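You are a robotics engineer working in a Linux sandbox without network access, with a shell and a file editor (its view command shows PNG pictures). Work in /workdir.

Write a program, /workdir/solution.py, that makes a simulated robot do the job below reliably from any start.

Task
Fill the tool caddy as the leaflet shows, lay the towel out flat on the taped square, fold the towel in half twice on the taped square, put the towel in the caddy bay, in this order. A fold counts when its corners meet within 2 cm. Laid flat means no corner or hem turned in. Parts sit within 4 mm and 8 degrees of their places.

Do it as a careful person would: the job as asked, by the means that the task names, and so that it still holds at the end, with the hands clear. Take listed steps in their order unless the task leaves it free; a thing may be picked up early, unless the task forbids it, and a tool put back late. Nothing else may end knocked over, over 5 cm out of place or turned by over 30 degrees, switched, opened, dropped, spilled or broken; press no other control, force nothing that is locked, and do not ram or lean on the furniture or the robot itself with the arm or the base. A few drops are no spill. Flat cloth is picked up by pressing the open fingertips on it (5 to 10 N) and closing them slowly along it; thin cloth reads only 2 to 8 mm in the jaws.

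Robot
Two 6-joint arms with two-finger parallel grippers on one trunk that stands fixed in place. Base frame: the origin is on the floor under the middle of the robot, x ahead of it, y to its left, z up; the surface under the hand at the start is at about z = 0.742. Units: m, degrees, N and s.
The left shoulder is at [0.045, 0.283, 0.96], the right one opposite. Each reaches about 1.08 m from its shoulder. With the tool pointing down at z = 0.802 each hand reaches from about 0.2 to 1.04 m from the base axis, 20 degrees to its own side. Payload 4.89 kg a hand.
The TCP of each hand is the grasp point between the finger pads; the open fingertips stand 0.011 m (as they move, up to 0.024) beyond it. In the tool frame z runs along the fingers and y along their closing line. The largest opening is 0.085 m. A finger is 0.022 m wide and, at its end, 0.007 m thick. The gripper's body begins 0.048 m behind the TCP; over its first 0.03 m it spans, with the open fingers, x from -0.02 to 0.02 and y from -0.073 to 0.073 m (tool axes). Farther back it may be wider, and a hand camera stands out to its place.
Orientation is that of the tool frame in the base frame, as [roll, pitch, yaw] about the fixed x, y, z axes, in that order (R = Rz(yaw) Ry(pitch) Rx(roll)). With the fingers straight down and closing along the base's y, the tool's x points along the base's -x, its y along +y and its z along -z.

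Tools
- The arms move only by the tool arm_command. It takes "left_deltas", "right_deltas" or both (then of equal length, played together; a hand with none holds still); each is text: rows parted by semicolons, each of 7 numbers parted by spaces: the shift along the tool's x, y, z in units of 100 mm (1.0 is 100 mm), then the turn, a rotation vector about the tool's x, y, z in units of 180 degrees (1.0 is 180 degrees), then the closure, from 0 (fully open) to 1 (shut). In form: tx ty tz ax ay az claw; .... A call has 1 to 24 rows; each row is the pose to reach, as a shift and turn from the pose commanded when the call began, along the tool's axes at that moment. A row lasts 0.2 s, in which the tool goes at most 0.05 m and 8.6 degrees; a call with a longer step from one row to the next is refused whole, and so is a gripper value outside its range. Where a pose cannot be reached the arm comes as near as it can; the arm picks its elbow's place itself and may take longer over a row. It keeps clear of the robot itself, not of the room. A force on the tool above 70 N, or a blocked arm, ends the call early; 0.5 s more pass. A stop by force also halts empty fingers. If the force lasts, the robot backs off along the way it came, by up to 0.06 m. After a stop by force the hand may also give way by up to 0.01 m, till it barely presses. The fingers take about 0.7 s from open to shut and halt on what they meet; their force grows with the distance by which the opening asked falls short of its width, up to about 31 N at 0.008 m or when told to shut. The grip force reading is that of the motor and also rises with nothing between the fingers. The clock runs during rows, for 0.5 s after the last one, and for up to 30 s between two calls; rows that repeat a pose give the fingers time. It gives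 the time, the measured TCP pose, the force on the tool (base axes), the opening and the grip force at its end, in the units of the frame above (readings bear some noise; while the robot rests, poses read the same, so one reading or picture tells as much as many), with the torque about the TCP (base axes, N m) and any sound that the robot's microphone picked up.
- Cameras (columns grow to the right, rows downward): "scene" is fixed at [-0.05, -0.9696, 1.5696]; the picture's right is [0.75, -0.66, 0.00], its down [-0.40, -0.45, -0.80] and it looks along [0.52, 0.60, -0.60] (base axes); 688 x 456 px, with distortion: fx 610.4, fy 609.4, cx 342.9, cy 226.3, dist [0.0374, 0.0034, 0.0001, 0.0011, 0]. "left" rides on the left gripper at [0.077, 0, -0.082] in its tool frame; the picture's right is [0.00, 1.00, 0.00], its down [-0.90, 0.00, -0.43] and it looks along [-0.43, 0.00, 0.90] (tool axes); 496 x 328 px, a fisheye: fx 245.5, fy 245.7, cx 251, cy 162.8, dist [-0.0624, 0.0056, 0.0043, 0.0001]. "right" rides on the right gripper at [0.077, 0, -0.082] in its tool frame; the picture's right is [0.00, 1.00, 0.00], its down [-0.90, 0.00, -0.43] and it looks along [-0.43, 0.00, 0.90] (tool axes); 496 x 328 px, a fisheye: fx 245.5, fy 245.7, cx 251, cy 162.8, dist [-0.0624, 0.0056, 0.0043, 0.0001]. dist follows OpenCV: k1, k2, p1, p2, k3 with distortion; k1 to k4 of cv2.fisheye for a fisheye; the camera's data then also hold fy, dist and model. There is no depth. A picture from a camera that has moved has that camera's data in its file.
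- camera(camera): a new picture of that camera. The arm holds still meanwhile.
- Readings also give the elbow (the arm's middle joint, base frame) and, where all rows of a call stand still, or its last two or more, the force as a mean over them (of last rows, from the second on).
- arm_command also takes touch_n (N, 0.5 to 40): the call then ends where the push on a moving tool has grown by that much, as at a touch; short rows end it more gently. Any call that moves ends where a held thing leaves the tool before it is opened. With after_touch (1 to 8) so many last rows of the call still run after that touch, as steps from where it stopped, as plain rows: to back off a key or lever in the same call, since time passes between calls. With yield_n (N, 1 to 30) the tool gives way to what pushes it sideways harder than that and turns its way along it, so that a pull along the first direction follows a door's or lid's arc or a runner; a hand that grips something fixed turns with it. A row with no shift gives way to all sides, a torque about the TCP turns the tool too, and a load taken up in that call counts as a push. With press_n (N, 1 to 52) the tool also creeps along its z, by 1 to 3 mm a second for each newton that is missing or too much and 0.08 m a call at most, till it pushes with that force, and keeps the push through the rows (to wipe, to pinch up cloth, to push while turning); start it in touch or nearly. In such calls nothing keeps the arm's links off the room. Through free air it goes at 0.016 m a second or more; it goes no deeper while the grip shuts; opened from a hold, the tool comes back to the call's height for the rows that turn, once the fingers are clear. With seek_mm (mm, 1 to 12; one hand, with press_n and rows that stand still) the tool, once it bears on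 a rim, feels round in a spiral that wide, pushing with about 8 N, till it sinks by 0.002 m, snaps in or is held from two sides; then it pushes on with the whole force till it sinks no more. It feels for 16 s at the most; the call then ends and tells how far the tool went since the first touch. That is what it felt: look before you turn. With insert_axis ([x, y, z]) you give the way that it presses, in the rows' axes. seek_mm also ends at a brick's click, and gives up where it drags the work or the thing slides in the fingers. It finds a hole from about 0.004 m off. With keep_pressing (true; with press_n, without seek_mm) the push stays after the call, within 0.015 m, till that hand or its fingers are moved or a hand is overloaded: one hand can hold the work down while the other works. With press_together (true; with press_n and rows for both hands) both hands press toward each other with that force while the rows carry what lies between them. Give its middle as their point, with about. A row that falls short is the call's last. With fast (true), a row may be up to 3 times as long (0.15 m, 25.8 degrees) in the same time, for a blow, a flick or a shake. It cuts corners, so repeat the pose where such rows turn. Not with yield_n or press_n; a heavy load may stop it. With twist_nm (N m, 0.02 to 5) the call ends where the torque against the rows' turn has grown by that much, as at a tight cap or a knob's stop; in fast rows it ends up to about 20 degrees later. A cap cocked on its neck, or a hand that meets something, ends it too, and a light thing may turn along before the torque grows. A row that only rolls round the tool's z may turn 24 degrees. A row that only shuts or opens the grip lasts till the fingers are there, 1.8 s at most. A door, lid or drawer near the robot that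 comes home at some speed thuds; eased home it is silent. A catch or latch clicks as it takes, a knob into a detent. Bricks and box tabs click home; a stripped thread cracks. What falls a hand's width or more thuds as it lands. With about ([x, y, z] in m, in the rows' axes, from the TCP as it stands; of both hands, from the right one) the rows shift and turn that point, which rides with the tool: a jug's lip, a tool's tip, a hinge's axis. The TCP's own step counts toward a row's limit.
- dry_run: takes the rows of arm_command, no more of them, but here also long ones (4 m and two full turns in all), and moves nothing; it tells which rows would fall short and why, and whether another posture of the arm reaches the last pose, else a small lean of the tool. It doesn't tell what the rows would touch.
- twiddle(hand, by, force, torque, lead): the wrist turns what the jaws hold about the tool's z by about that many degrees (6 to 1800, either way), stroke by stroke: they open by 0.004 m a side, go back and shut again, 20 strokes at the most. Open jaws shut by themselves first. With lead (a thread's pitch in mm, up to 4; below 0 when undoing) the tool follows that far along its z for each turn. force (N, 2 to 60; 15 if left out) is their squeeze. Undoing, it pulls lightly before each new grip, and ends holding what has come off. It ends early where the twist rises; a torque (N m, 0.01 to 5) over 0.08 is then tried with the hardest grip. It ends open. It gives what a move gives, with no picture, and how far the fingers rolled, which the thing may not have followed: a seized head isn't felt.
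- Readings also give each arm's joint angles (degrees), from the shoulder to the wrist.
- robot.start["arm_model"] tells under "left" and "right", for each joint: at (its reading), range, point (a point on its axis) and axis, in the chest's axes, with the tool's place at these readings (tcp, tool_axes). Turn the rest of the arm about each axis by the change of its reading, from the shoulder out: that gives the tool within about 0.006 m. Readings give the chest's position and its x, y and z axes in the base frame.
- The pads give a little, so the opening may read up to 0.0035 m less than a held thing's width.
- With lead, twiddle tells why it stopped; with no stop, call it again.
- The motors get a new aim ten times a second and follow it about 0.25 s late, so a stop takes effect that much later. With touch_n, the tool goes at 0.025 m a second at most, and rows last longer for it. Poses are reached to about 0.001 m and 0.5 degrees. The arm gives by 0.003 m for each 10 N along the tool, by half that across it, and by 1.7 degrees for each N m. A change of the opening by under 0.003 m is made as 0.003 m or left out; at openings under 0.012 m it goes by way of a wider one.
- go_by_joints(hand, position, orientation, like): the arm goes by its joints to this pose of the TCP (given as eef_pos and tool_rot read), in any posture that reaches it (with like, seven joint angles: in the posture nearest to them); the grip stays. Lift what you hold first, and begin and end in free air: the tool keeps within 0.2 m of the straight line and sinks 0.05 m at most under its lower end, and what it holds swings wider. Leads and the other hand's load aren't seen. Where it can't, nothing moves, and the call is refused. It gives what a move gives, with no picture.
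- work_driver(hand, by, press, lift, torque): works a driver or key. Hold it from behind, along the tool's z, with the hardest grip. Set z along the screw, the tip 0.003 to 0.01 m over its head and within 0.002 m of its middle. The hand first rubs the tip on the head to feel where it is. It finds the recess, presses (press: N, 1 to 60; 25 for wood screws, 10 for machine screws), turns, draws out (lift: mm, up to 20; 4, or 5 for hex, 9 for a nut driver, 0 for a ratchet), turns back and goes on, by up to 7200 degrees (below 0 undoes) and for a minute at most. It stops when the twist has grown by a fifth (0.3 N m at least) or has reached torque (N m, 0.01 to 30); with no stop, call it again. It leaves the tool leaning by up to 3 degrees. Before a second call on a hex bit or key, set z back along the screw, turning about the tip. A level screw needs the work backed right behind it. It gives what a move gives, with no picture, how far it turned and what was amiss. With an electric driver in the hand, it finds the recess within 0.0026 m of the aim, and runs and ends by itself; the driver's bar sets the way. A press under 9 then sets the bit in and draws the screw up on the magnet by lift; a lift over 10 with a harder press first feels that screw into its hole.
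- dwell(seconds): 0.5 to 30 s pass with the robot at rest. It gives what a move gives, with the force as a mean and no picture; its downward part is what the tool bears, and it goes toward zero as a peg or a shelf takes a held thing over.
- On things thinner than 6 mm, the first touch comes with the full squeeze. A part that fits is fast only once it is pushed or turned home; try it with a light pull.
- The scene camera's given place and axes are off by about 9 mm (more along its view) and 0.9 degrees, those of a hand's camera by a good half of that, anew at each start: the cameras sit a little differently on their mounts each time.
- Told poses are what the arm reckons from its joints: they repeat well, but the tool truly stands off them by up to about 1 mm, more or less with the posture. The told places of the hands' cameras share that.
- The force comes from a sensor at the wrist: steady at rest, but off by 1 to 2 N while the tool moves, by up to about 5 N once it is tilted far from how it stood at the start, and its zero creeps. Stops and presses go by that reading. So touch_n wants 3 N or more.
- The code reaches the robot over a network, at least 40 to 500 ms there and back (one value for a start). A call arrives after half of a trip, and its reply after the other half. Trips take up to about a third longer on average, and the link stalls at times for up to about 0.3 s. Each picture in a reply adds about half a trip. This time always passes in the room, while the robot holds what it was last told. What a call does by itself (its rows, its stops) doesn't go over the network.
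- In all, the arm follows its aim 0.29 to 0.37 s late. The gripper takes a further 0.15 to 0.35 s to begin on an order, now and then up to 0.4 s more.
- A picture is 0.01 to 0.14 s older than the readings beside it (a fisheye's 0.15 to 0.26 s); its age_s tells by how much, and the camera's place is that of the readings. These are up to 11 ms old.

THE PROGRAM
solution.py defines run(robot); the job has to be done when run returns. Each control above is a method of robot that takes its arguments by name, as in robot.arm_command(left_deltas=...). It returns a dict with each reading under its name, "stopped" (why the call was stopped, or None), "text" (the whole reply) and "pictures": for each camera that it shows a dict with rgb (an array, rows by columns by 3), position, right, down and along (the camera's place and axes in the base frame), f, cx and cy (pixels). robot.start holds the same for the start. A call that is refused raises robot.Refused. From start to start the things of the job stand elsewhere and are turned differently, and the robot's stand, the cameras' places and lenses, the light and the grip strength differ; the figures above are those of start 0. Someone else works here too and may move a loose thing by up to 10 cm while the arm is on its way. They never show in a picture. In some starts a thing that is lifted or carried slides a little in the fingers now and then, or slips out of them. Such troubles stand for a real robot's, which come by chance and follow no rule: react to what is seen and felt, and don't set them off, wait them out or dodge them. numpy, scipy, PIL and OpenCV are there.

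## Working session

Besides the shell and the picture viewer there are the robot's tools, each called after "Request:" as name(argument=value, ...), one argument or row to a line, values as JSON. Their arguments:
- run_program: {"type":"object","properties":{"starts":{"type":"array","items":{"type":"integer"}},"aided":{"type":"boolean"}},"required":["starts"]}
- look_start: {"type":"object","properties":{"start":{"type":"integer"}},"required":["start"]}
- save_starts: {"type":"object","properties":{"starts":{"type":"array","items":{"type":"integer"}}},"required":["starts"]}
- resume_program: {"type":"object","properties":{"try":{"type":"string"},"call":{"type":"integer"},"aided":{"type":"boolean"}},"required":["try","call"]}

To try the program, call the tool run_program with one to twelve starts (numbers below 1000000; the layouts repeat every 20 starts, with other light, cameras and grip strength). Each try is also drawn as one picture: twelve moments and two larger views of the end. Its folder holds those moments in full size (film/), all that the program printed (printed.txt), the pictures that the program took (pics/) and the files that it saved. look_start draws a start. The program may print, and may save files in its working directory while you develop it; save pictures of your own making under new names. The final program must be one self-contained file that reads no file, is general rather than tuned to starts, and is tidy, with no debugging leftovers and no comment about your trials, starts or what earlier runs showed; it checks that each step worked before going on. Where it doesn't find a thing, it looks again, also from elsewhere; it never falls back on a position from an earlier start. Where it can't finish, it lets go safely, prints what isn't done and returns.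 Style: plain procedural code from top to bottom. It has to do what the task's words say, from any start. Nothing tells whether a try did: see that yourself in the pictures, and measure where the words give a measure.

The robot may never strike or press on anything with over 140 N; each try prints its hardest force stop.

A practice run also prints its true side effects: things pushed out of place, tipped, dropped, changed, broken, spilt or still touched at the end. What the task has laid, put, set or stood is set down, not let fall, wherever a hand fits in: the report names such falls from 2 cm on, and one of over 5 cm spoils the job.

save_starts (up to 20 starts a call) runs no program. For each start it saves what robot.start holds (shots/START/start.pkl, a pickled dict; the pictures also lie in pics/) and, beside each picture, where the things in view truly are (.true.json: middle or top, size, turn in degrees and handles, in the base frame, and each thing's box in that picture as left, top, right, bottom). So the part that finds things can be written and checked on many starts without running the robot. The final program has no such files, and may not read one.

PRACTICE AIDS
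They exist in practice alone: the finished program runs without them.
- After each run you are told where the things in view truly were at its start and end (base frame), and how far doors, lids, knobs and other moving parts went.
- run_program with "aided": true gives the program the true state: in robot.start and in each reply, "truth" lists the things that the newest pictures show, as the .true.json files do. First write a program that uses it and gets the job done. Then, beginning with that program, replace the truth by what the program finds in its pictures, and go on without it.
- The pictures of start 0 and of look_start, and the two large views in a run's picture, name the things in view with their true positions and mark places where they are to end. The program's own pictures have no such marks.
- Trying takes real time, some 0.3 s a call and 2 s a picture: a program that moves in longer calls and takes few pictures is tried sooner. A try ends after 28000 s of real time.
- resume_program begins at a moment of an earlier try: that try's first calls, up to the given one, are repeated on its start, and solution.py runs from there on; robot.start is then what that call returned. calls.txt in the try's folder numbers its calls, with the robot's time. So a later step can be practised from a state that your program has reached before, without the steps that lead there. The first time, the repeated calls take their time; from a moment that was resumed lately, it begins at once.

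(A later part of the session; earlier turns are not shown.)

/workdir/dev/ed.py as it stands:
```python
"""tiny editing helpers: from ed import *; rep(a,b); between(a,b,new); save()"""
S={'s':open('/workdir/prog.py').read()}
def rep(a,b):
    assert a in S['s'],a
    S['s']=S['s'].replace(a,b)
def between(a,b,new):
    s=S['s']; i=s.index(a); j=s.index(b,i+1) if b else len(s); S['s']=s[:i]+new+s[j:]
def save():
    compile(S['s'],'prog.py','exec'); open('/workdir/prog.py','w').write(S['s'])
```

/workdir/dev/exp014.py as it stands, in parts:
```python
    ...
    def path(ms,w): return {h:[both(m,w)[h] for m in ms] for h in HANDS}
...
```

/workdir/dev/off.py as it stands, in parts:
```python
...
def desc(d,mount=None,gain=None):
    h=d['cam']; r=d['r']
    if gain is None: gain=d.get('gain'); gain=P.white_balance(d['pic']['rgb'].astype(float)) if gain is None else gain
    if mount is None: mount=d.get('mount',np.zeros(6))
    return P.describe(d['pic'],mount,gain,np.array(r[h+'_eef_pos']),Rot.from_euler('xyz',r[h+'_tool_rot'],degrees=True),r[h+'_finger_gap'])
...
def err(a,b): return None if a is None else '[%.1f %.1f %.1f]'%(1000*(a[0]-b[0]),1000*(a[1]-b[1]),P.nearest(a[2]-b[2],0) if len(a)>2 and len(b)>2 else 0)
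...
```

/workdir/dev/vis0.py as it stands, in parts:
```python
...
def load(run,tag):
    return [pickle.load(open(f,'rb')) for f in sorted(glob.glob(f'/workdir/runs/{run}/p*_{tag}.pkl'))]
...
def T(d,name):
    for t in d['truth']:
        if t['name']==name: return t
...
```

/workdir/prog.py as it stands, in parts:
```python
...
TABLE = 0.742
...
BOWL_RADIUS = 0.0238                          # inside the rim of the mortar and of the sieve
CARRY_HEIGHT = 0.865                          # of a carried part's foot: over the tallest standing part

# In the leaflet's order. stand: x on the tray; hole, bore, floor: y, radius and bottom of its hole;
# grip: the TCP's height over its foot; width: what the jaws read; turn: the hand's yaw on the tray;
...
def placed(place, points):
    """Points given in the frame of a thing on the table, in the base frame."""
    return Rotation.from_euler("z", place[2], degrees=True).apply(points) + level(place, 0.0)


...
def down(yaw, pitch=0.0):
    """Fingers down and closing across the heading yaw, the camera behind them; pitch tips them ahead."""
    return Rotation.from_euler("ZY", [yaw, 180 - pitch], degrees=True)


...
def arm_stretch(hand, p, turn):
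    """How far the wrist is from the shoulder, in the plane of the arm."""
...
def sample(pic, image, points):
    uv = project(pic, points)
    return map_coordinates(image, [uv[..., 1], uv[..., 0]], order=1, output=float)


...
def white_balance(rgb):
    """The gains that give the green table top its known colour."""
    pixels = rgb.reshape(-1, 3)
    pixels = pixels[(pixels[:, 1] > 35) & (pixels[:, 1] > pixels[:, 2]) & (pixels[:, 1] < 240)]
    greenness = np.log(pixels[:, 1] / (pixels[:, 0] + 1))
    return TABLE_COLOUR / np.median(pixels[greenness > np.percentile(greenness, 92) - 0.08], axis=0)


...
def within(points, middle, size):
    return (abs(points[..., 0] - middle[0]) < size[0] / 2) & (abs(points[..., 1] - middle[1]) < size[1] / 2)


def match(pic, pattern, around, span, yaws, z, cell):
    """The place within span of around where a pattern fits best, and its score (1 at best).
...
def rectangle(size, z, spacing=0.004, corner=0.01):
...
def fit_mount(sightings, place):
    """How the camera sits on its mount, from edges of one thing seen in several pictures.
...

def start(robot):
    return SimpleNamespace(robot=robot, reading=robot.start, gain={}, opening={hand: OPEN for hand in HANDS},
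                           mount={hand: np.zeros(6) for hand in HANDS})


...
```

```bash
cd /workdir && cat dev/lib0.py dev/exp011.py; ls runs; cat dev/res.sh dev/sum1.py dev/jaws.py dev/mont.py
```

```text
import numpy as np, time, pickle, os, sys
from scipy.spatial.transform import Rotation as Rot, Slerp
TABLE=0.742
HANDS=('left','right')
S={}
import builtins, json
def log(*a):
    with open('log.txt','a') as f: builtins.print(*a,file=f)
def which(robot):
    d=json.load(open('/workdir/dev/starts.json'))
    return int(min(d,key=lambda k:np.linalg.norm(np.array(d[k])-robot.start['left_eef_pos'])))
def down(yaw=0, pitch=0, roll=0):
    """pitch>0: fingers point toward the yaw direction (camera looks further ahead)."""
    return Rot.from_euler('z',yaw,degrees=True)*Rot.from_euler('y',-pitch,degrees=True)*Rot.from_euler('x',roll,degrees=True)*Rot.from_euler('xyz',[180,0,180],degrees=True)
def begin(robot):
    S['robot']=robot; S['r']=robot.start; S['truth']=robot.start.get('truth'); S['t0']=time.time()
    S['cmd']={h:meas(h) for h in HANDS}
    S['grip']={h:(0.0 if robot.start[h+'_finger_gap']>0.08 else 1.0 if robot.start[h+'_grasp_force']>5 else 1-robot.start[h+'_finger_gap']/0.085) for h in HANDS}
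def meas(h):
    r=S['r']; return np.array(r[h+'_eef_pos']),Rot.from_euler('xyz',r[h+'_tool_rot'],degrees=True)
def claw(gap): return float(np.clip(1-gap/0.085,0,1))
def truth(name):
    for t in S['truth']:
        if t['name']==name: return t
def send(paths,tag='',**kw):
    """paths: hand -> list of (p,R,g), one per row."""
    n=max(len(v) for v in paths.values())
    for a in range(0,n,24):
        args={}
        for h,path in paths.items():
            path=path+[path[-1]]*(n-len(path))
            p0,R0=S['cmd'][h]; rows=[]
            for p,R,g in path[a:a+24]:
                rows.append(' '.join('%.5f'%v for v in [*(R0.inv().apply(p-p0)*10),*((R0.inv()*R).as_rotvec(degrees=True)/180),g]))
            args[h+'_deltas']=';'.join(rows)
            S['cmd'][h]=(np.array(p),R); S['grip'][h]=g
        r=S['r']=S['robot'].arm_command(**args,**kw)
        if r.get('truth'): S['truth']=r['truth']
        for h in paths:
            if r['stopped'] or 'press_n' in kw or 'out of reach' in r['text'] or np.linalg.norm(meas(h)[0]-S['cmd'][h][0])>0.008: S['cmd'][h]=meas(h)
        extra=[l for l in r['text'].split('\n') if not l.startswith(('clock','left_','right_','chest','left joints','right joints'))]
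        log('%6.1f %5.0f %-8s'%(r['clock'],time.time()-S['t0'],tag),' | '.join('%s %s F%s gap %.4f g%.0f'%(h[0],r[h+'_eef_pos'],r[h+'_ft_force'],r[h+'_finger_gap'],r[h+'_grasp_force']) for h in paths),(r['stopped'] or '')[:60],[e[:150] for e in extra if e!=r['stopped']] or '')
        if r['stopped'] or 'out of reach' in r['text']: break
    return r
def move(tag='',step=0.045,turn=8.0,rows=1,hold=0,opts={},**targets):
    """targets: hand -> waypoint or list of waypoints (p,R,g), None keeps."""
    W={h:(t if isinstance(t,list) else [t]) for h,t in targets.items()}
    cur={h:(*S['cmd'][h],S['grip'][h]) for h in W}; paths={h:[] for h in W}
    for k in range(max(len(w) for w in W.values())):
        nxt={}
        for h in W:
            w=tuple(W[h][min(k,len(W[h])-1)])+(None,)*3
            nxt[h]=(cur[h][0] if w[0] is None else np.array(w[0],float),cur[h][1] if w[1] is None else w[1],cur[h][2] if w[2] is None else w[2])
        n=max(rows,*[int(np.ceil(max(np.linalg.norm(nxt[h][0]-cur[h][0])/step,np.degrees((cur[h][1].inv()*nxt[h][1]).magnitude())/turn))) for h in W])
        for h in W:
            w=(cur[h][1].inv()*nxt[h][1]).as_rotvec()
            for i in range(1,n+1):
                f=i/n; paths[h].append((cur[h][0]+f*(nxt[h][0]-cur[h][0]),cur[h][1]*Rot.from_rotvec(w*f),cur[h][2]+f*(nxt[h][2]-cur[h][2])))
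        cur=nxt
    for h in W: paths[h]+=[paths[h][-1]]*hold
    return send(paths,tag,**opts)
def pic(c,tag=''):
    r=S['robot'].camera(camera=c)
    if r.get('truth'):
        S['truth']=r['truth']; t=truth('towel')
        log('   pic',c,tag,t and (t['own_corners'],t['lies_open'],t['top_z']))
    p=r['pictures'][c]
    S['n']=S.get('n',0)+1
    pickle.dump(dict(pic=p,truth=r.get('truth'),r={k:v for k,v in S['r'].items() if k not in('pictures','truth')},tag=tag,cam=c),open('p%03d_%s_%s.pkl'%(S['n'],c,tag),'wb'))
    return p
Z=np.array([0,0,1.0])
def unit(v): v=np.array(v,float); return v/np.linalg.norm(v)
def tipz(gap): return float(np.interp(gap,[0,0.02,0.035,0.05,0.06,0.07,0.085],[0.024,0.0238,0.023,0.0215,0.0195,0.017,0.012]))
def yaw_of(h): 
    x=S['cmd'][h][1].apply([-1,0,0]); return np.degrees(np.arctan2(x[1],x[0]))
def near_yaw(y,ref,period=180): return (y-ref+period/2)%period-period/2+ref
def pinch(T,op=0.06,F=7,rows=3,z0=TABLE):
    """T: hand -> (xy centre, R)"""
    G={h:np.array([c[0],c[1],z0+tipz(op)+0.008]) for h,(c,R) in T.items()}
    move('over',**{h:[(G[h]+0.07*Z,T[h][1],claw(op)),(G[h]+0.02*Z,),(G[h],)] for h in T})
    move('press',**{h:(None,) for h in T},rows=4,opts=dict(press_n=F))
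    r=move('pinch',**{h:(None,None,1.0) for h in T},rows=rows,opts=dict(press_n=F))
    return r
def corners():
    return np.array(truth('towel')['own_corners'])

X=np.array([1.0,0,0]); Y=np.array([0,1.0,0])
def stretch(h,p,R):
    side=1 if h=='left' else -1
    z=R.apply(Z); w=np.array(p)-0.242*z-[0.06,0.42*side,0.96]
    az=np.arctan2(w[1],w[0])+side*np.arcsin(min(1,0.134/np.hypot(*w[:2])))
    n=np.array([-np.sin(az),np.cos(az),0]); w=w-0.1*unit(np.cross(z,n))
    return np.linalg.norm(w-n*(w@n))
def lean(h,p,R,limit=0.80):
    side=1 if h=='left' else -1
    axis=unit(np.cross(np.array(p)-[0.06,0.42*side,0],Z))
    for a in range(0,70,2):
        Q=Rot.from_rotvec(axis*a,degrees=True)*R
        if stretch(h,p,Q)<limit: break
    return Q
CAM=np.array([0.077,0,-0.082])
def cam_at(c,R): return np.array(c)-R.apply(CAM)
def ang(u): return np.degrees(np.arctan2(u[1],u[0]))
def vec(a): return np.array([np.cos(np.radians(a)),np.sin(np.radians(a)),0])
def ticket(tag):
    for k in range(100):
        try: os.close(os.open(f'/tmp/ticket_{tag}_{k}',os.O_CREAT|os.O_EXCL)); return k
        except FileExistsError: pass
def pinch2(T,bite=0.04,op=0.06,F=7,stay=True,z0=TABLE,n=8):
    """T: hand -> (edge point, inward unit u, yaw). inner finger lands `bite` inside the edge."""
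    G={h:(np.array(c)+u*(bite-op/2))*[1,1,0]+Z*(z0+tipz(op)+0.006) for h,(c,u,y) in T.items()}
    move('over',**{h:[(G[h]+0.06*Z,down(T[h][2]),claw(op)),(G[h]+0.02*Z,),(G[h],)] for h in T})
    move('press',**{h:(None,) for h in T},rows=4,opts=dict(press_n=F))
    if stay: r=move('pinch',**{h:(S['cmd'][h][0]+T[h][1]*op/2,None,1.0) for h in T},rows=n,hold=3,opts=dict(press_n=F))
    else: r=move('pinch',**{h:(None,None,1.0) for h in T},rows=2,opts=dict(press_n=F))
    return r
def state(tag):
    t=truth('towel'); C=corners(); D=lambda i,j:int(1000*np.linalg.norm(C[i]-C[j]))
    return '%s 01:%d 12:%d 23:%d 03:%d 02:%d 13:%d open %.2f top %d'%(tag,D(0,1),D(1,2),D(2,3),D(0,3),D(0,2),D(1,3),t['lies_open'],1000*(t['top_z']-TABLE))
def tilt_reach(h,p,R,limit=0.805):
    """lean about the closing line until the tip point p (fingertips) is within reach -> (tcp,R)"""
    for a in range(0,50,2):
        Q=min([R*Rot.from_euler('y',s*a,degrees=True) for s in (1,-1)],key=lambda Q:stretch(h,p-0.022*Q.apply(Z),Q))
        if stretch(h,p-0.022*Q.apply(Z),Q)<limit: break
    return Q
def tip(p,R,g=None,gap=0.0):
    z=R.apply(Z); return (np.array(p)-tipz(gap)*z+Z*0.011*abs(R.apply(X)[2]),R,g)
def pinch3(T,bite=0.035,op=0.055,F=7,z0=TABLE,n=8,stay=0.5):
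    G={h:(np.array(c)+u*(bite-op/2))*[1,1,0]+Z*(z0+0.006) for h,(c,u,y) in T.items()}
    R={h:tilt_reach(h,G[h]+0.05*Z,down(T[h][2])) for h in T}
    move('go',**{h:tip(G[h]+0.09*Z,tilt_reach(h,G[h]+0.09*Z,down(T[h][2])),claw(op),op) for h in T})
    move('over',**{h:[tip(G[h]+0.05*Z,R[h],claw(op),op),tip(G[h]+0.02*Z,R[h],None,op),tip(G[h],R[h],None,op)] for h in T})
    move('press',**{h:(None,) for h in T},rows=4,opts=dict(press_n=F))
    if stay: return move('pinch',**{h:(S['cmd'][h][0]+T[h][1]*op*stay,None,1.0) for h in T},rows=n,hold=3,opts=dict(press_n=F))
    return move('pinch',**{h:(None,None,1.0) for h in T},rows=2,opts=dict(press_n=F))
def tipnow(h):
    p,R=S['cmd'][h]; return p+0.024*R.apply(Z)
def pinch4(T,bite=0.035,op=None,F=7,z0=TABLE,stay=0.5,hover=0.07):
    op=op or min(0.085,bite+0.02)
    G={h:(np.array(c)+u*(bite-op/2))*[1,1,0]+Z*(z0+0.0005) for h,(c,u,y) in T.items()}
    R={h:tilt_reach(h,G[h]+0.04*Z,down(T[h][2])) for h in T}
    move('go',**{h:tip(G[h]+hover*Z,tilt_reach(h,G[h]+hover*Z,down(T[h][2])),claw(op),op) for h in T})
    move('over',**{h:[tip(G[h]+z*Z,R[h],claw(op),op) for z in (0.035,0.012,0.004,0)] for h in T})
    move('press',**{h:(None,) for h in T},rows=3,opts=dict(press_n=F))
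    r=move('pinch',**{h:(S['cmd'][h][0]+T[h][1]*op*stay,None,1.0) for h in T},rows=int(op/0.007),hold=3,opts=dict(press_n=F))
    for k in range(3):
        if min(r[h+'_grasp_force'] for h in T)>25: break
        r=move('wait',**{h:(None,) for h in T},rows=2,opts=dict(press_n=F))
    return r
def park(h,p,R):
    for k in range(3):
        r=move('park',**{h:(p,R)})
        if np.linalg.norm(meas(h)[0]-p)<0.02: return
    raise RuntimeError('park')
def res(*a):
    with open('res.txt','a') as f: builtins.print(*a,file=f)
def pinch6(T,bite,op,F=7,roll=0,stay=0.5,z0=TABLE,rate=0.007):
    G={h:(np.array(c)+u*(bite-op/2))*[1,1,0]+Z*(z0+0.0005+op/2*abs(np.sin(np.radians(roll)))) for h,(c,u,y) in T.items()}
    D={h:Rot.from_rotvec(np.cross(T[h][1],Z)*roll,degrees=True)*down(T[h][2]) for h in T}
    R={h:tilt_reach(h,G[h]+0.04*Z,D[h]) for h in T}
    move('go',**{h:tip(G[h]+0.06*Z,tilt_reach(h,G[h]+0.06*Z,D[h]),claw(op),op) for h in T})
    move('over',**{h:[tip(G[h]+z*Z,R[h],claw(op),op) for z in (0.03,0.012,0.004,0)] for h in T})
    move('press',**{h:(None,) for h in T},rows=3,opts=dict(press_n=F))
    r=move('pinch',**{h:(S['cmd'][h][0]+T[h][1]*op*stay,None,1.0) for h in T},rows=int(op/rate),hold=3,opts=dict(press_n=F))
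    for k in range(3):
        if min(r[h+'_grasp_force'] for h in T)>25: break
        r=move('wait',**{h:(None,) for h in T},rows=2,opts=dict(press_n=F))
    return r
import sys; sys.path.insert(0,'/workdir/dev')
from lib0 import *
#  lay: bite stroke pat| fold1: inset bite h tilt pat | fold2: dir bite arc h pat | carry: mode bite
PAR=[(0.037,0.005,0, 0.035,0.033,0.008,0,0,  1,0.038,0.11,0.010,0,'spine',0.05),
     (0.037,0.005,5, 0.035,0.033,0.008,0,5,  -1,0.038,0.11,0.010,5,'spine',0.05),
     (0.037,0.005,5, 0.035,0.033,0.012,0,5,  1,0.038,0.11,0.015,5,'open',0.05),
     (0.037,0.005,5, 0.035,0.033,0.018,0,5,  -1,0.038,0.11,0.02,5,'far',0.05),
     (0.037,0.007,5, 0.02,0.033,0.008,0,5,  1,0.038,0.085,0.010,5,'far',0.05),
     (0.037,0.007,5, 0.02,0.033,0.012,0,5,  -1,0.038,0.085,0.015,5,'near',0.05),
     (0.037,0.007,0, 0.05,0.033,0.012,0,5,  1,0.034,0.11,0.015,5,'spine',0.045),
     (0.037,0.007,15, 0.035,0.028,0.012,0,15,  -1,0.034,0.11,0.015,15,'open',0.045),
     (0.034,0.005,5, 0.035,0.028,0.008,0,5,  1,0.042,0.11,0.015,5,'spine',0.055),
     (0.034,0.005,15, 0.02,0.028,0.012,0,15,  -1,0.042,0.11,0.012,15,'far',0.055),
     (0.034,0.007,5, 0.035,0.033,0.012,20,5,  1,0.038,0.13,0.012,5,'near',0.045),
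     (0.034,0.003,5, 0.05,0.028,0.012,20,5,  -1,0.038,0.13,0.012,5,'spine',0.05)]
def run(robot):
    begin(robot); k=ticket('d'); P=PAR[k]; res(k,P)
    bite,st0,pat0,inset,bite1,h1,tilt,pat1,dr,bite2,arc,h2,pat2,cmode,bite3=P
    sq=np.array(truth('taped square')['top']); c=np.array(truth('towel')['centre']); C=corners(); bay=truth('caddy bay')
    def rel(i,j): K=corners(); return '%d-%d:%s'%(i,j,str(np.round((K[i]-K[j])*1000).astype(int).tolist()).replace(' ',''))
    def overview(tag,c=sq,hh=0.45):
        tg=dict(left=(S['cmd']['left'][0]+0.07*Z,)); b=S['cmd']['right'][0]
        if b[2]<0.9: tg['right']=(b+0.07*Z,lean('right',b+0.07*Z,S['cmd']['right'][1]))
        move('up',**tg)
        if b[2]<0.9: park('right',np.array([0.42,sq[1]-0.55,1.0]),down(45))
        move('view',left=(cam_at(c+[0,0,hh],down(0,-12)),down(0,-12),0)); pic('left',tag)
    def release(U,h0,bite,pat,z0=TABLE,op=0.055):
        P0={h:tipnow(h)*[1,1,0]+Z*z0 for h in U}
        def at(h,d,z,g):
            p=P0[h]+U[h]*(d+g/2)+Z*z; return tip(p,tilt_reach(h,p,down(yaw_of(h)),0.81),claw(g),g)
        move('open',**{h:(None,None,claw(0.015)) for h in U})
        W={h:[at(h,-0.005,h0,op),at(h,bite,h0,op)] for h in U}
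        if pat:
            for h in U: W[h]+=[at(h,bite,h0+0.012,op),at(h,bite/2+0.003,h0+0.012,op),at(h,bite/2+0.003,0.002,op)]
        move('stroke',**W,step=0.008)
        if pat: move('pat',**{h:(None,) for h in U},rows=4,opts=dict(press_n=pat))
    u2=vec(ang(c-C[2])+12); u3=vec(ang(c-C[3])+10)
    y2=near_yaw(ang(u2)-90,0); y3=near_yaw(ang(u3)-90,40)
    r=pinch4({'left':(C[2],u2,y2),'right':(C[3],u3,y3)},bite)
    a=S['cmd']['left'][0]; b=S['cmd']['right'][0]
    y2e=y2+near_yaw(-135-ang(u2),0,360); y3e=y3+near_yaw(135-ang(u3),0,360)
    m=np.array([sq[0]-0.15,sq[1]-0.01,TABLE+0.38])
    def both(m,w): return dict(left=(m+Y*w/2,down(y2e)),right=(m-Y*w/2,lean('right',m-Y*w/2,down(y3e),0.808)))
    def path(ms,w): return {h:[both(m,w)[h] for m in ms] for h in HANDS}
    B=both(m,0.21)
    r=move('lift',left=[(a+0.08*Z,),B['left']],right=[(b+0.08*Z,lean('right',b+0.08*Z,down(y3))),B['right']],step=0.04,hold=1)
    g=(r['left_finger_gap'],r['right_finger_gap'])
    r=move('stretch',**both(m,0.31),step=0.005,opts=dict(touch_n=3.5))
    w=np.linalg.norm(meas('left')[0]-meas('right')[0])
    if min(g)<0.001: res('miss',g); return
    w-=0.012
    xe=sq[0]+0.155-bite*0.7
    move('lay',**path([m-X*0.04,m+X*0.02-Z*0.06,np.array([xe-0.03,m[1],TABLE+0.07]),np.array([xe,m[1],TABLE+0.045])],w),step=0.03)
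    release({'left':vec(45),'right':vec(-45)},st0,bite,pat0)
    overview('flat'); res('w %.3f'%w,state('flat'))
    C=corners(); ex=unit((C[2]-C[1]+C[3]-C[0])*[1,1,0]); ey=np.cross(Z,ex); a0=ang(ex)
    T={'left':(C[2]-ey*inset,-ex,a0-90),'right':(C[3]+ey*inset,-ex,a0+90)}
    r=pinch4(T,bite1)
    G={h:tipnow(h) for h in T}; W={}
    for h,s,i,j in (('left',1,2,1),('right',-1,3,0)):
        end=C[j]+ex*bite1-s*ey*inset; end[2]=TABLE+h1
        W[h]=[]
        for f in np.linspace(0,1,9)[1:]:
            q=(1-np.cos(np.pi*f))/2*0.5+f*0.5
            p=G[h]+(end-G[h])*q+Z*0.125*np.sin(np.pi*f)-ey*s*0.003*np.sin(np.pi*f)
            R=Rot.from_rotvec(-ey*tilt*q,degrees=True)*down(T[h][2]); R=lean(h,p-0.024*R.apply(Z),R,0.805)
            W[h].append((p-0.024*R.apply(Z),R))
    r=move('fold',**W,step=0.025); g=(r['left_finger_gap'],r['right_finger_gap'])
    release({'left':-ex,'right':-ex},h1,bite1,pat1)
    overview('fold1',sq-X*0.06,0.35); res(' f1',g,rel(2,1),rel(3,0),state('')[-6:])
    C=corners(); A=(C[1]+C[2])/2; B=(C[0]+C[3])/2; ey=unit((A-B)*[1,1,0]); ex=np.cross(ey,Z); a0=ang(ex)
    if dr<0: A,B=B,A
    u=-ey*dr; xf=0.48
    r=pinch4({'left':(A+ex*0.17*xf,u,a0)},bite2,z0=TABLE+0.001)
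    G=tipnow('left'); end=B+ex*0.17*xf-u*bite2; end[2]=TABLE+h2; W=[]
    for f in np.linspace(0,1,9)[1:]:
        q=(1-np.cos(np.pi*f))/2*0.5+f*0.5
        W.append(tip(G+(end-G)*q+Z*arc*np.sin(np.pi*f),down(a0)))
    r=move('fold',left=W,step=0.025); g=r['left_finger_gap']
    pic('left','held2')
    release({'left':u},h2,bite2,pat2)
    overview('fold2',sq-X*0.06+u*0.06,0.3); b=0 if dr>0 else 1
    res(' f2',g,*[rel(i,b) for i in range(4) if i!=b],state('')[-15:])
    K=corners().mean(0); LX,LY=0.172,0.14; v=-u; mid=K+ex*LX/2+v*LY/2
    e,u,yaw={'spine':(K+ex*LX*.5+v*LY,-v,a0),'open':(K+ex*LX*.45,v,a0),'near':(K+v*LY*.5,ex,a0-90),'far':(K+ex*LX+v*LY*.5,-ex,a0-90)}[cmode]
    r=pinch4({'left':(e,u,yaw)},bite3,z0=TABLE+0.002)
    G=tipnow('left'); off=(G-mid)*[1,1,0]; end=np.array(bay['top'])+off+u*0.02+Z*0.015; R=S['cmd']['left'][1]
    L=2*np.linalg.norm(e-mid)-bite3
    r=move('lift',left=[tip(G+u*L*0.4+Z*L*0.6,R),tip(G+u*L*0.7+Z*(L+0.08),R)],step=0.03); pic('scene','lift'); res(state(' lift'),r['left_finger_gap'])
    move('carry',left=[tip(end+u*L+Z*(L+0.065),R),tip(end+u*L+Z*(L+0.015),R),tip(end+u*L*0.5+Z*L*0.55,R),tip(end,R)],step=0.03)
    release({'left':-u},0.012,bite3*0.5,0,z0=0.746,op=0.04)
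    overview('bay',np.array(bay['top']),0.33); res(' bay',*[rel(i,b) for i in range(4) if i!=b],state('')[-15:])
002_start0
003_start0
003_start1
003_start4
003_start6
004_start0
004_start1
004_start10
004_start11
004_start2
004_start3
004_start4
004_start5
004_start6
004_start7
004_start8
004_start9
005_start0
005_start1
005_start10
005_start15
005_start2
005_start5
006_start0
006_start1
006_start10
006_start15
006_start2
006_start3
006_start5
006_start6
007_start1
007_start101
007_start121
007_start141
007_start161
007_start181
007_start21
007_start41
007_start61
007_start81
008_start1
008_start101
008_start121
008_start141
008_start161
008_start181
008_start201
008_start21
008_start221
008_start41
008_start61
008_start81
009_start61
010_start1
010_start101
010_start121
010_start141
010_start161
010_start181
010_start201
010_start21
010_start221
010_start41
010_start61
010_start81
011_start1
011_start101
011_start121
011_start141
011_start161
011_start181
011_start201
011_start21
011_start221
011_start41
011_start61
011_start81
012_start61
013_start61
014_start1
014_start101
014_start121
014_start141
014_start161
014_start181
014_start201
014_start21
014_start221
014_start41
014_start61
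014_start81
015_start0
015_start10
015_start15
015_start17
015_start2
015_start3
015_start5
015_start7
016_start20
016_start23
016_start24
016_start26
016_start27
016_start28
016_start29
016_start30
016_start31
016_start33
016_start36
016_start38
for f in $(ls runs/$1_start*/res.txt); do echo "$(head -1 $f | cut -d' ' -f1) $f"; done | sort -n | while read k f; do echo "[$(echo $f | sed 's/.*start//;s/\/.*//')] $(cat $f)"; done
import sys,glob,re
for f in sorted(glob.glob(f'/workdir/runs/{sys.argv[1]}_*/log.txt')):
    L=open(f).read().split('\n'); out=[]
    for l in L:
        if 'seek_mm' in l: out.append('seek:'+l.split()[3].split('-')[-1]+re.search(r'first touch: (\[.*?\])|$',l).group(0)[12:])
        if l.startswith('##'): out.append(l[:150])
        if 'pick_part(' in l and 'False' in l: out.append(l.strip())
        if 'left the' in l or 'slip' in l or 'thud' in l: out.append(l[:40]+l[-140:])
    print(f.split('/')[-2],out)
import sys,glob,pickle,re; sys.path.insert(0,'/workdir/dev')
from mont import mont
import cv2
ims=[]
for a in sys.argv[1:]:
  run,pat=a.split(':')
  for f in sorted(glob.glob(f'/workdir/runs/{run}/p*_left_*.pkl')):
    d=pickle.load(open(f,'rb'))
    if not re.fullmatch(pat,d['tag']): continue
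    im=d['pic']['rgb'][::-1,::-1,::-1][70:230,145:345].copy(); im=cv2.resize(im,None,fx=1.25,fy=1.25,interpolation=cv2.INTER_CUBIC)
    cv2.putText(im,f.split('/')[3].split('start')[1]+' '+d['tag'],(3,194),0,0.5,(255,0,0),1); ims.append(im)
mont(ims,'/workdir/v/a.png',6,1)
import sys, cv2, numpy as np, os
def mont(files,out,cols=3,scale=1.0,rot=False):
    ims=[]
    for f in files:
        im=cv2.imread(f) if isinstance(f,str) else f
        if rot: im=cv2.rotate(im,cv2.ROTATE_180)
        im=cv2.resize(im,None,fx=scale,fy=scale,interpolation=cv2.INTER_CUBIC if scale>1 else cv2.INTER_AREA)
        if isinstance(f,str): cv2.putText(im,os.path.basename(f)[:-4],(3,16),0,0.55,(0,0,255),2)
        ims.append(im)
    H=max(i.shape[0] for i in ims);W=max(i.shape[1] for i in ims)
    rows=(len(ims)+cols-1)//cols
    M=np.zeros((rows*H,cols*W,3),np.uint8)
    for k,i in enumerate(ims): M[k//cols*H:k//cols*H+i.shape[0],k%cols*W:k%cols*W+i.shape[1]]=i
    cv2.imwrite(out,M,[cv2.IMWRITE_JPEG_QUALITY,88] if out.endswith('jpg') else [])
if __name__=='__main__':
    mont(sys.argv[4:],sys.argv[1],int(sys.argv[2]),abs(float(sys.argv[3])),float(sys.argv[3])<0)
```

View /workdir/start0/pics/000_scene.png

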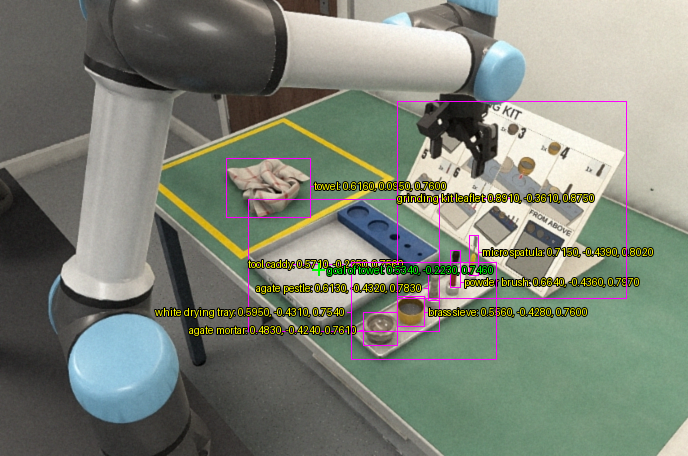

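```bash
cd /workdir && cat dev/vis0.py; cat dev/exp014.py | head -100; python3 -c "
import json
d=json.load(open('shots/1/pics/000_scene.true.json')) if 0 else None
import glob
f=sorted(glob.glob('shots/1/**/*.true.json',recursive=True));print(f)
for t in (json.load(open(f[-1])) if isinstance(json.load(open(f[-1])),list) else json.load(open(f[-1])).values()): print(t)
"
```

```text
import numpy as np, cv2, pickle, glob
TABLE=0.742
def load(run,tag):
    return [pickle.load(open(f,'rb')) for f in sorted(glob.glob(f'/workdir/runs/{run}/p*_{tag}.pkl'))]
def project(p,P):
    Q=(np.asarray(P,float)-p['position'])@np.array([p['right'],p['down'],p['along']]).T
    k=p['dist']
    if p['model']=='fisheye':
        r=np.hypot(Q[...,0],Q[...,1])+1e-12; t=np.arctan2(r,Q[...,2]); s=t*(1+k[0]*t**2+k[1]*t**4+k[2]*t**6+k[3]*t**8)/r
        return np.stack([p['cx']+p['f']*s*Q[...,0],p['cy']+p['fy']*s*Q[...,1]],-1)
    x=Q[...,0]/Q[...,2]; y=Q[...,1]/Q[...,2]; r2=x*x+y*y; s=1+k[0]*r2+k[1]*r2**2+k[4]*r2**3
    return np.stack([p['cx']+p['f']*(x*s+2*k[2]*x*y+k[3]*(r2+2*x*x)),p['cy']+p['fy']*(y*s+k[2]*(r2+2*y*y)+2*k[3]*x*y)],-1)
def top(p,c,half,res=0.001,z=TABLE,yaw=0,half2=None):
    """rows: -x (far is up), cols: -y"""
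    a=np.arange(half,-half,-res); b=a if half2 is None else np.arange(half2,-half2,-res); A,B=np.meshgrid(a,b,indexing='ij')
    cs,sn=np.cos(np.radians(yaw)),np.sin(np.radians(yaw))
    uv=project(p,np.stack([c[0]+A*cs-B*sn,c[1]+A*sn+B*cs,np.full_like(A,z)],-1)).astype(np.float32)
    return cv2.remap(p['rgb'],uv[...,0],uv[...,1],cv2.INTER_CUBIC)[:,:,::-1].copy()
def T(d,name):
    for t in d['truth']:
        if t['name']==name: return t
def virt(p,c,half,n=200):
    d=np.array(c)-p['position']; d/=np.linalg.norm(d); r=np.cross(d,[0,0,1.]); r/=np.linalg.norm(r); u=np.cross(r,d)
    a=np.linspace(-half,half,n); A,B=np.meshgrid(a,a)
    uv=project(p,np.array(c)+A[...,None]*r-B[...,None]*u).astype(np.float32)
    return cv2.remap(p['rgb'],uv[...,0],uv[...,1],cv2.INTER_CUBIC)[:,:,::-1].copy()
N=['agate mortar','brass sieve','agate pestle','powder brush','micro spatula']
import sys; sys.path.insert(0,'/workdir/dev')
from lib0 import *
#  lay: bite roll pat| fold1: inset bite roll h tilt pat | fold2: bite roll h tilt pat | carry: mode bite roll
PAR=[(0.025,4,0, 0.02,0.016,4,0.008,0,0,  0.018,5,0.012,0,0,'far',0.03,8),
     (0.025,4,5, 0.02,0.016,4,0.008,30,0, 0.018,5,0.012,30,0,'open',0.025,8),
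     (0.025,7,0, 0.02,0.016,7,0.008,30,5, 0.018,8,0.012,45,0,'spine',0.03,8),
     (0.025,7,5, 0.02,0.02,4,0.008,0,5,   0.022,5,0.012,0,5,'far',0.04,8),
     (0.03,4,0, 0.02,0.02,4,0.008,30,0,   0.022,5,0.012,30,5,'open',0.035,8),
     (0.03,4,5, 0.02,0.02,7,0.008,30,5,   0.022,8,0.012,45,5,'spine',0.04,8),
     (0.03,7,0, 0.012,0.016,4,0.012,0,0,  0.018,8,0.016,0,5,'far',0.03,12),
     (0.03,7,5, 0.012,0.016,7,0.012,30,0, 0.018,8,0.016,30,5,'open',0.025,12),
     (0.02,4,0, 0.035,0.016,4,0.008,30,0, 0.026,5,0.012,30,0,'near',0.025,8),
     (0.02,7,5, 0.035,0.02,4,0.008,30,5,  0.026,8,0.012,45,0,'near',0.035,8),
     (0.036,4,5, 0.012,0.024,4,0.008,30,5, 0.014,5,0.012,30,0,'far',0.05,5),
     (0.036,7,5, 0.02,0.013,4,0.008,30,5, 0.022,3,0.012,60,0,'far',0.04,5)]
def run(robot):
    begin(robot); k=ticket('e'); P=PAR[k]; res(k,P)
    bite,roll0,pat0,inset,bite1,roll1,h1,tilt1,pat1,bite2,roll2,h2,tilt2,pat2,cmode,bite3,roll3=P
    sq=np.array(truth('taped square')['top']); c=np.array(truth('towel')['centre']); C=corners(); bay=truth('caddy bay')
    def rel(i,j): K=corners(); return '%d-%d:%s'%(i,j,str(np.round((K[i]-K[j])*1000).astype(int).tolist()).replace(' ',''))
    def overview(tag,c=sq,hh=0.45):
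        tg=dict(left=(S['cmd']['left'][0]+0.07*Z,)); b=S['cmd']['right'][0]
        if b[2]<0.9: tg['right']=(b+0.07*Z,lean('right',b+0.07*Z,S['cmd']['right'][1]))
        move('up',**tg)
        if b[2]<0.9: park('right',np.array([0.42,sq[1]-0.55,1.0]),down(45))
        move('view',left=(cam_at(c+[0,0,hh],down(0,-12)),down(0,-12),0)); pic('left',tag)
    def grab(T,bite,roll,z0=TABLE):
        for k in range(3):
            r=pinch6(T,bite,bite+0.014,7,roll,z0=z0)
            bad={h:T[h] for h in T if r[h+'_finger_gap']<0.0007}
            if not bad: break
            res('   missed',list(bad),bite); T=bad; bite+=0.004
            move('up',**{h:(S['cmd'][h][0]+0.04*Z,None,claw(0.03)) for h in T})
        return r
    def release(U,bite,pat,z0=TABLE,op=0.016):
        move('open',**{h:(None,None,claw(op)) for h in U})
        P0={h:tipnow(h) for h in U}; R={h:S['cmd'][h][1] for h in U}
        move('stroke',**{h:(lambda p:(p,lean(h,p,R[h],0.812)))(S['cmd'][h][0]+U[h]*(bite+op/2)+Z*0.003) for h in U},step=0.008)
        if pat:
            at=lambda h,z,g:(lambda p:tip(p,tilt_reach(h,p,down(Y0[h]),0.81),g))((P0[h]+U[h]*bite*0.3)*[1,1,0]+Z*(z0+z))
            move('pat',**{h:[(lambda p:(p,lean(h,p,R[h],0.812)))(S['cmd'][h][0]+Z*0.02),at(h,0.035,1.0),at(h,0.02,1.0),at(h,0.003,1.0)] for h in U},step=0.02)
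            move('pat',**{h:(None,) for h in U},rows=3,opts=dict(press_n=pat))
    u2=vec(ang(c-C[2])+12); u3=vec(ang(c-C[3])+10)
    y2=near_yaw(ang(u2)-90,0); y3=near_yaw(ang(u3)-90,40)
    r=grab({'left':(C[2],u2,y2),'right':(C[3],u3,y3)},bite,roll0)
    a=S['cmd']['left'][0]; b=S['cmd']['right'][0]
    y2e=y2+near_yaw(-135-ang(u2),0,360); y3e=y3+near_yaw(135-ang(u3),0,360); Y0={'left':y2e,'right':y3e}
    m=np.array([sq[0]-0.15,sq[1]-0.01,TABLE+0.38])
    def both(m,w): return dict(left=(m+Y*w/2,down(y2e)),right=(m-Y*w/2,lean('right',m-Y*w/2,down(y3e),0.808)))
    def path(ms,w): return {h:[both(m,w)[h] for m in ms] for h in HANDS}
    B=both(m,0.22)
    r=move('lift',left=[(a+0.08*Z,),B['left']],right=[(b+0.08*Z,lean('right',b+0.08*Z,down(y3))),B['right']],step=0.04,hold=1)
    g=(r['left_finger_gap'],r['right_finger_gap'])
    r=move('stretch',**both(m,0.31),step=0.005,opts=dict(touch_n=3.5))
    w=np.linalg.norm(meas('left')[0]-meas('right')[0])
    if min(g)<0.0007: res('miss',g); return
    w-=0.012
    xe=sq[0]+0.155-bite*0.7
    move('lay',**path([m-X*0.04,m+X*0.02-Z*0.06,np.array([xe-0.03,m[1],TABLE+0.07]),np.array([xe,m[1],TABLE+0.032])],w),step=0.03)
    release({'left':vec(45),'right':vec(-45)},bite,pat0,op=0.03)
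    overview('flat'); res(g,'w %.3f'%w,state('flat'))
    C=corners(); ex=unit((C[2]-C[1]+C[3]-C[0])*[1,1,0]); ey=np.cross(Z,ex); a0=ang(ex)
    F2=C[1]+ex*0.351; F3=C[0]+ex*0.351
    T={'left':(F2-ey*inset,-ex,a0-90),'right':(F3+ey*inset,-ex,a0+90)}; Y0={h:T[h][2] for h in T}
    r=grab(T,bite1,roll1)
    G={h:tipnow(h) for h in T}; W={}
    for h,s,i,j in (('left',1,2,1),('right',-1,3,0)):
        end=C[j]+ex*bite1-s*ey*inset; end[2]=TABLE+h1
        W[h]=[]
        for f in np.linspace(0,1,9)[1:]:
            q=(1-np.cos(np.pi*f))/2*0.5+f*0.5
            p=G[h]+(end-G[h])*q+Z*0.125*np.sin(np.pi*f)-ey*s*0.002*np.sin(np.pi*f)
            R=Rot.from_rotvec(-ey*tilt1*q,degrees=True)*down(T[h][2]); R=lean(h,p-0.024*R.apply(Z),R,0.805)
            W[h].append((p-0.024*R.apply(Z),R))
    r=move('fold',**W,step=0.025); g=(r['left_finger_gap'],r['right_finger_gap'])
    pic('left','held1')
    release({'left':-ex,'right':-ex},bite1,pat1)
    overview('fold1',sq-X*0.06,0.35); res(' f1',g,rel(2,1),rel(3,0),state('')[-6:])
    C=corners(); A=C[0]; B=C[1]; u=unit((B-A)*[1,1,0]); ex=np.cross(u,Z); a0=ang(ex); Y0={'left':a0}
    r=grab({'left':(A+ex*0.082,u,a0)},bite2,roll2)
    G=tipnow('left'); end=B+ex*0.082-u*bite2; end[2]=TABLE+h2; W=[]
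    for f in np.linspace(0,1,9)[1:]:
        q=(1-np.cos(np.pi*f))/2*0.5+f*0.5
        R=Rot.from_rotvec(-ex*tilt2*q,degrees=True)*down(a0)
        W.append((G+(end-G)*q+Z*0.11*np.sin(np.pi*f)-0.024*R.apply(Z),R))
    r=move('fold',left=W,step=0.025); g=r['left_finger_gap']
    pic('left','held2')
    release({'left':u},bite2,pat2,z0=TABLE+0.002)
    overview('fold2',sq-X*0.06+u*0.06,0.3); b=1
    res(' f2',g,*[rel(i,b) for i in range(4) if i!=b],state('')[-15:])
    K=corners()[1]; LX,LY=0.174,0.143; v=-u; mid=K+ex*LX/2+v*LY/2
    e,u,yaw={'spine':(K+ex*LX*.5+v*LY,-v,a0),'open':(K+ex*LX*.45,v,a0),'near':(K+v*LY*.5,ex,a0-90),'far':(K+ex*LX+v*LY*.5,-ex,a0-90)}[cmode]
    r=grab({'left':(e,u,yaw)},bite3,roll3)
    G=tipnow('left'); off=(G-mid)*[1,1,0]; end=np.array(bay['top'])+off+u*0.01+Z*0.012; R=down(yaw)
    L=2*np.linalg.norm(e-mid)-bite3
    r=move('lift',left=[tip(G+u*L*0.4+Z*L*0.6,R),tip(G+u*L*0.7+Z*(L+0.08),R)],step=0.03); pic('left','lift'); res(state(' lift'),r['left_finger_gap'])
    move('carry',left=[tip(end+u*L+Z*(L+0.065),R),tip(end+u*L+Z*(L+0.015),R),tip(end+u*L*0.5+Z*L*0.55,R),tip(end,R)],step=0.03)
    release({'left':-u},bite3*0.5,0,op=0.03)
    overview('bay',np.array(bay['top']),0.33); res(' bay',*[rel(i,b) for i in range(4) if i!=b],state('')[-15:])
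['shots/1/pics/000_left.true.json', 'shots/1/pics/000_right.true.json', 'shots/1/pics/000_scene.true.json']
0.0
[{'name': 'tool caddy', 'centre': [0.624, -0.077, 0.756], 'size': [0.25, 0.31, 0.028], 'yaw': -93.0, 'tilt': 0, 'foot_top_z': [0.742, 0.77], 'box': [321, 191, 483, 265]}, {'name': 'agate mortar', 'centre': [0.478, -0.285, 0.761], 'size': [0.058, 0.058, 0.03], 'yaw': -90.0, 'tilt': 0, 'foot_top_z': [0.746, 0.776], 'box': [486, 204, 510, 223]}, {'name': 'brass sieve', 'centre': [0.551, -0.286, 0.76], 'size': [0.05, 0.05, 0.028], 'yaw': -90.0, 'tilt': 0, 'foot_top_z': [0.746, 0.774], 'box': [463, 199, 482, 215]}, {'name': 'agate pestle', 'centre': [0.609, -0.286, 0.783], 'size': [0.02, 0.02, 0.074], 'yaw': -90.0, 'tilt': 0, 'foot_top_z': [0.746, 0.82], 'box': [450, 179, 458, 201]}, {'name': 'powder brush', 'centre': [0.66, -0.286, 0.797], 'size': [0.014, 0.013, 0.102], 'yaw': -90.0, 'tilt': 0, 'foot_top_z': [0.746, 0.848], 'box': [435, 165, 442, 195]}, {'name': 'micro spatula', 'centre': [0.711, -0.286, 0.802], 'size': [0.008, 0.008, 0.112], 'yaw': -90.0, 'tilt': 0, 'foot_top_z': [0.746, 0.858], 'box': [420, 158, 424, 191]}, {'name': 'towel', 'centre': [0.535, 0.241, 0.759], 'corners': [[0.443, 0.179, 0.743], [0.678, 0.206, 0.743], [0.641, 0.334, 0.745], [0.501, 0.405, 0.743]], 'top_z': 0.799, 'own_corners': [[0.491, 0.153, 0.743], [0.51, 0.292, 0.751], [0.501, 0.405, 0.743], [0.678, 0.206, 0.743]], 'lies_open': 0.36, 'box': [266, 256, 395, 329]}, {'name': 'taped square', 'top': [0.65, 0.31, 0.742], 'size': [0.458, 0.458], 'yaw': -90.0}, {'name': 'caddy bay', 'top': [0.588, -0.075, 0.746], 'size': [0.242, 0.228], 'yaw': -93.0}, {'name': 'white drying tray', 'centre': [0.591, -0.286, 0.754], 'size': [0.085, 0.3, 0.024], 'yaw': -90.0, 'tilt': 0, 'foot_top_z': [0.742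, 0.766], 'box': [405, 189, 516, 229]}, {'name': 'grinding kit leaflet', 'centre': [0.919, -0.189, 0.875], 'size': [0.42, 0.193, 0.265], 'yaw': -88.0, 'tilt': 0, 'foot_top_z': [0.742, 1.007], 'box': [265, 83, 411, 220]}]
```

```bash
cd /workdir && python3 - <<'E'
import sys; sys.path.insert(0,'dev')
from ed import *
rep('''CARRY_HEIGHT = 0.865                          # of a carried part's foot: over the tallest standing part
''','''CARRY_HEIGHT = 0.865                          # of a carried part's foot: over the tallest standing part
SQUARE, TAPE = 0.458, 0.019                   # the taped square's outer side, and the tape's width
''')
rep('''def start(robot):''','''# ---------------------------------------------------------------- the taped square

def square_pattern(points):
    return [("yellow", within(points, (0, 0), (SQUARE,) * 2) & ~within(points, (0, 0), (SQUARE - 2 * TAPE,) * 2), 1.0)]


def find_square(pic):
    place, score = match(pic, square_pattern, (0.6, 0.2), 0.25, range(-45, 45, 3), TABLE, 0.006)
    return place if score > 0.4 else None


def sight_tape(pic, square):
    """The edges of the tape that a picture shows, as a sighting for fit_mount."""
    outer, inner = rectangle((SQUARE,) * 2, TABLE, 0.01, 0.025), rectangle((SQUARE - 2 * TAPE,) * 2, TABLE, 0.01)
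    points, normals = np.r_[outer[0], inner[0]], np.r_[-outer[1], inner[1]]
    seen = placed(square, points)
    across = placed((0, 0, square[2]), normals)
    steps = np.linspace(-0.02, 0.02, 81)
    lines = seen[:, None] + steps[:, None] * across[:, None]
    rise = gaussian_filter1d(sample(pic, pic.rgb[..., 0] - pic.rgb[..., 2], lines), 2.5, axis=1, order=1, mode="nearest")
    seen += steps[rise.argmax(axis=1), None] * across
    clear = (sample(pic, pic.yellow * pic.free, seen + 0.006 * across) > 0.5) & (sample(pic, pic.green * pic.free, seen - 0.007 * across) > 0.5)
    return pic, seen[clear], points[clear], normals[clear]


def start(robot):''')
save()
E
cat > /tmp/t1.py <<'E'
import sys; sys.path.insert(0,'/workdir/dev')
from off import *
for s in (0,1,2,3,5,6,10,15):
    run='006_start%d'%s
    ov=load(run,'overview'); ov=[d for d in ov if d['cam']=='left']; 
    ds=ov+sum([load(run,'square%d'%k) for k in range(4)],[])
    if s==0:
        for d in ds: print(d['tag'],d['cam'],d['r']['left_eef_pos'],d['r']['left_tool_rot'])
    g=P.white_balance(ds[0]['pic']['rgb'].astype(float))
    pics=[desc(d,np.zeros(6),g) for d in ds]
    t=time.time(); sq=P.find_square(pics[0]); tr=T(ds[0],'taped square')['top']
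    S=[P.sight_tape(p,sq) for p in pics]
    m,pl,mis=P.fit_mount(S,sq)
    print(s,tr,err(sq,[*tr[:2],0]),[len(x[1]) for x in S],np.round(m*1000,1),err(pl,[*tr[:2],0]),round(mis,2),round(time.time()-t,1))
E
python3 /tmp/t1.py
```

```text
overview left [0.5496, 0.2506, 1.1503] [-179.8, -9.8, -180.0]
square0 left [0.7071, 0.16, 1.146] [180.0, -12.1, -180.0]
square1 left [0.6345, 0.2004, 1.0731] [179.9, -5.1, 119.8]
square2 left [0.6415, 0.1597, 1.0697] [-179.9, -8.1, -130.1]
square3 left [0.5879, 0.1601, 1.0014] [-179.9, 8.0, 180.0]
0 [0.65, 0.16, 0.742] [-8.0 4.0 0.0] [290, 264, 265, 269, 213] [-6.4  6.3 21.1 -1.4  2.5  9.4] [-1.0 0.1 0.2] 0.19 0.2
1 [0.65, 0.31, 0.742] [4.0 -2.0 0.0] [262, 307, 274, 272, 206] [-0.4  1.4 -0.8  3.6  6.5 -2.7] [0.2 0.6 0.0] 0.17 0.2
2 [0.5, 0.26, 0.742] [-14.0 -12.0 0.0] [177, 199, 215, 208, 150] [ 4.6  5.3 -5.2 -9.1  4.3  7.2] [-0.7 0.9 -0.3] 0.2 0.1
3 [0.55, 0.26, 0.742] [-4.0 6.0 0.0] [228, 217, 216, 216, 155] [-5.8  0.6  3.6 -7.7 -5.7  0.8] [-0.2 0.3 0.2] 0.18 0.1
5 [0.65, 0.21, 0.742] [-8.0 2.0 0.0] [244, 240, 268, 234, 188] [ 0.3  1.9  5.3 -5.8 -6.2 -3.6] [-0.9 0.4 0.0] 0.18 0.1
6 [0.65, 0.26, 0.742] [-8.0 -6.0 0.0] [274, 290, 275, 271, 214] [ 0.5  0.5  3.8 -7.1  6.1  0.4] [-0.7 -0.9 0.1] 0.33 0.1
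10 [0.7, 0.11, 0.742] [8.0 -6.0 0.0] [275, 309, 279, 250, 202] [ 5.1 -6.3 -6.7 -4.7 -4.1  3.8] [0.2 -1.3 -0.1] 0.24 0.2
15 [0.55, 0.31, 0.742] [2.0 -2.0 0.0] [246, 266, 251, 237, 202] [ 3.1 -0.2  6.4  0.5  1.9 -4.2] [0.5 -0.5 0.1] 0.16 0.1
```

```bash
cd /workdir && python3 - <<'E'
import json,glob,numpy as np,sys
sys.path.insert(0,'.'); import prog as P
for s in range(20):
    tt={}
    for f in glob.glob(f'shots/{s}/pics/*.true.json'):
        for t in json.load(open(f)): tt[t['name']]=t
    sq=np.array(tt['taped square']['top'][:2]); tw=tt['towel']; C=np.array(tw['own_corners']); C[:,:2]-=sq; C[:,2]-=0.742
    cd=tt['tool caddy']; lf=tt['grinding kit leaflet']
    far=np.array([sq[0]+0.16,sq[1]-0.16,0.78])
    for a in range(0,50,2):
        if P.arm_stretch('right',far,P.down(90,a))<0.805: break
    print(s,sq,'heap',np.round((np.array(tw['centre'][:2])-sq)*1000).astype(int),np.round(C*1000).astype(int).tolist(),'caddy',np.round((np.array(cd['centre'][:2])-sq)*1000).astype(int),cd['yaw']+90,'leaf',np.round((np.array(lf['centre'][:2])-sq)*1000).astype(int),lf['yaw']+90,'lean',a)
E
```

```text
Traceback (most recent call last):
  File "<stdin>", line 6, in <module>
TypeError: string indices must be integers, not 'str'
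```

```bash
cd /workdir && cat > /tmp/t2.py <<'E'
import json,glob,numpy as np,sys
sys.path.insert(0,'.'); import prog as P
for s in range(20):
    tt={}
    for f in glob.glob(f'shots/{s}/pics/*.true.json'):
        j=json.load(open(f)); j=[v for v in j.values() if isinstance(v,list)][0]
        for t in j: tt[t['name']]=t
    sq=np.array(tt['taped square']['top'][:2]); tw=tt['towel']; C=np.array(tw['own_corners']); C[:,:2]-=sq; C[:,2]-=0.742
    cd=tt['tool caddy']; lf=tt['grinding kit leaflet']
    far=np.array([sq[0]+0.16,sq[1]-0.16,0.78])
    for a in range(0,50,2):
        if P.arm_stretch('right',far,P.down(90,a))<0.805: break
    print(s,sq,'heap',np.round((np.array(tw['centre'][:2])-sq)*1000).astype(int),str(np.round(C*1000).astype(int).tolist()).replace(' ',''),'caddy',np.round((np.array(cd['centre'][:2])-sq)*1000).astype(int),cd['yaw']+90,'leaf',np.round((np.array(lf['centre'][:2])-sq)*1000).astype(int),lf['yaw']+90,'lean',a)
E
python3 /tmp/t2.py
```

```text
0 [0.65 0.16] heap [-34 -65] [[-60,-140,1],[-101,-49,1],[-47,66,1],[75,-86,1]] caddy [ -79 -385] -3.0 leaf [ 241 -521] -5.0 lean 0
1 [0.65 0.31] heap [-115  -69] [[-159,-157,1],[-140,-18,9],[-149,95,1],[28,-104,1]] caddy [ -26 -387] -3.0 leaf [ 269 -499] 2.0 lean 12
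2 [0.5  0.26] heap [-101  -77] [[-169,-148,1],[-170,-62,20],[-78,81,1],[-11,-149,22]] caddy [ -53 -328] -71.0 leaf [ 255 -460] -8.0 lean 0
3 [0.55 0.26] heap [-112 -105] [[-154,-159,1],[-177,-64,15],[-112,46,1],[-13,-184,1]] caddy [ -28 -358] 268.0 leaf [ 275 -392] -6.0 lean 0
4 [0.55 0.16] heap [-108 -124] [[-153,-190,1],[-129,-61,11],[-114,30,1],[3,-182,1]] caddy [ -59 -366] -13.0 leaf [ 257 -392] -1.0 lean 0
5 [0.65 0.21] heap [-68 -98] [[-81,-184,1],[-144,-70,27],[-127,55,1],[26,-117,1]] caddy [ -56 -386] -4.0 leaf [ 268 -499] 14.0 lean 0
6 [0.65 0.26] heap [-78   1] [[-125,-65,1],[-139,40,1],[-60,142,1],[8,-49,1]] caddy [ -23 -379] -2.0 leaf [ 264 -514] -3.0 lean 2Traceback (most recent call last):
  File "/tmp/t2.py", line 9, in <module>
    cd=tt['tool caddy']; lf=tt['grinding kit leaflet']
                            ~~^^^^^^^^^^^^^^^^^^^^^^^^
KeyError: 'grinding kit leaflet'
```

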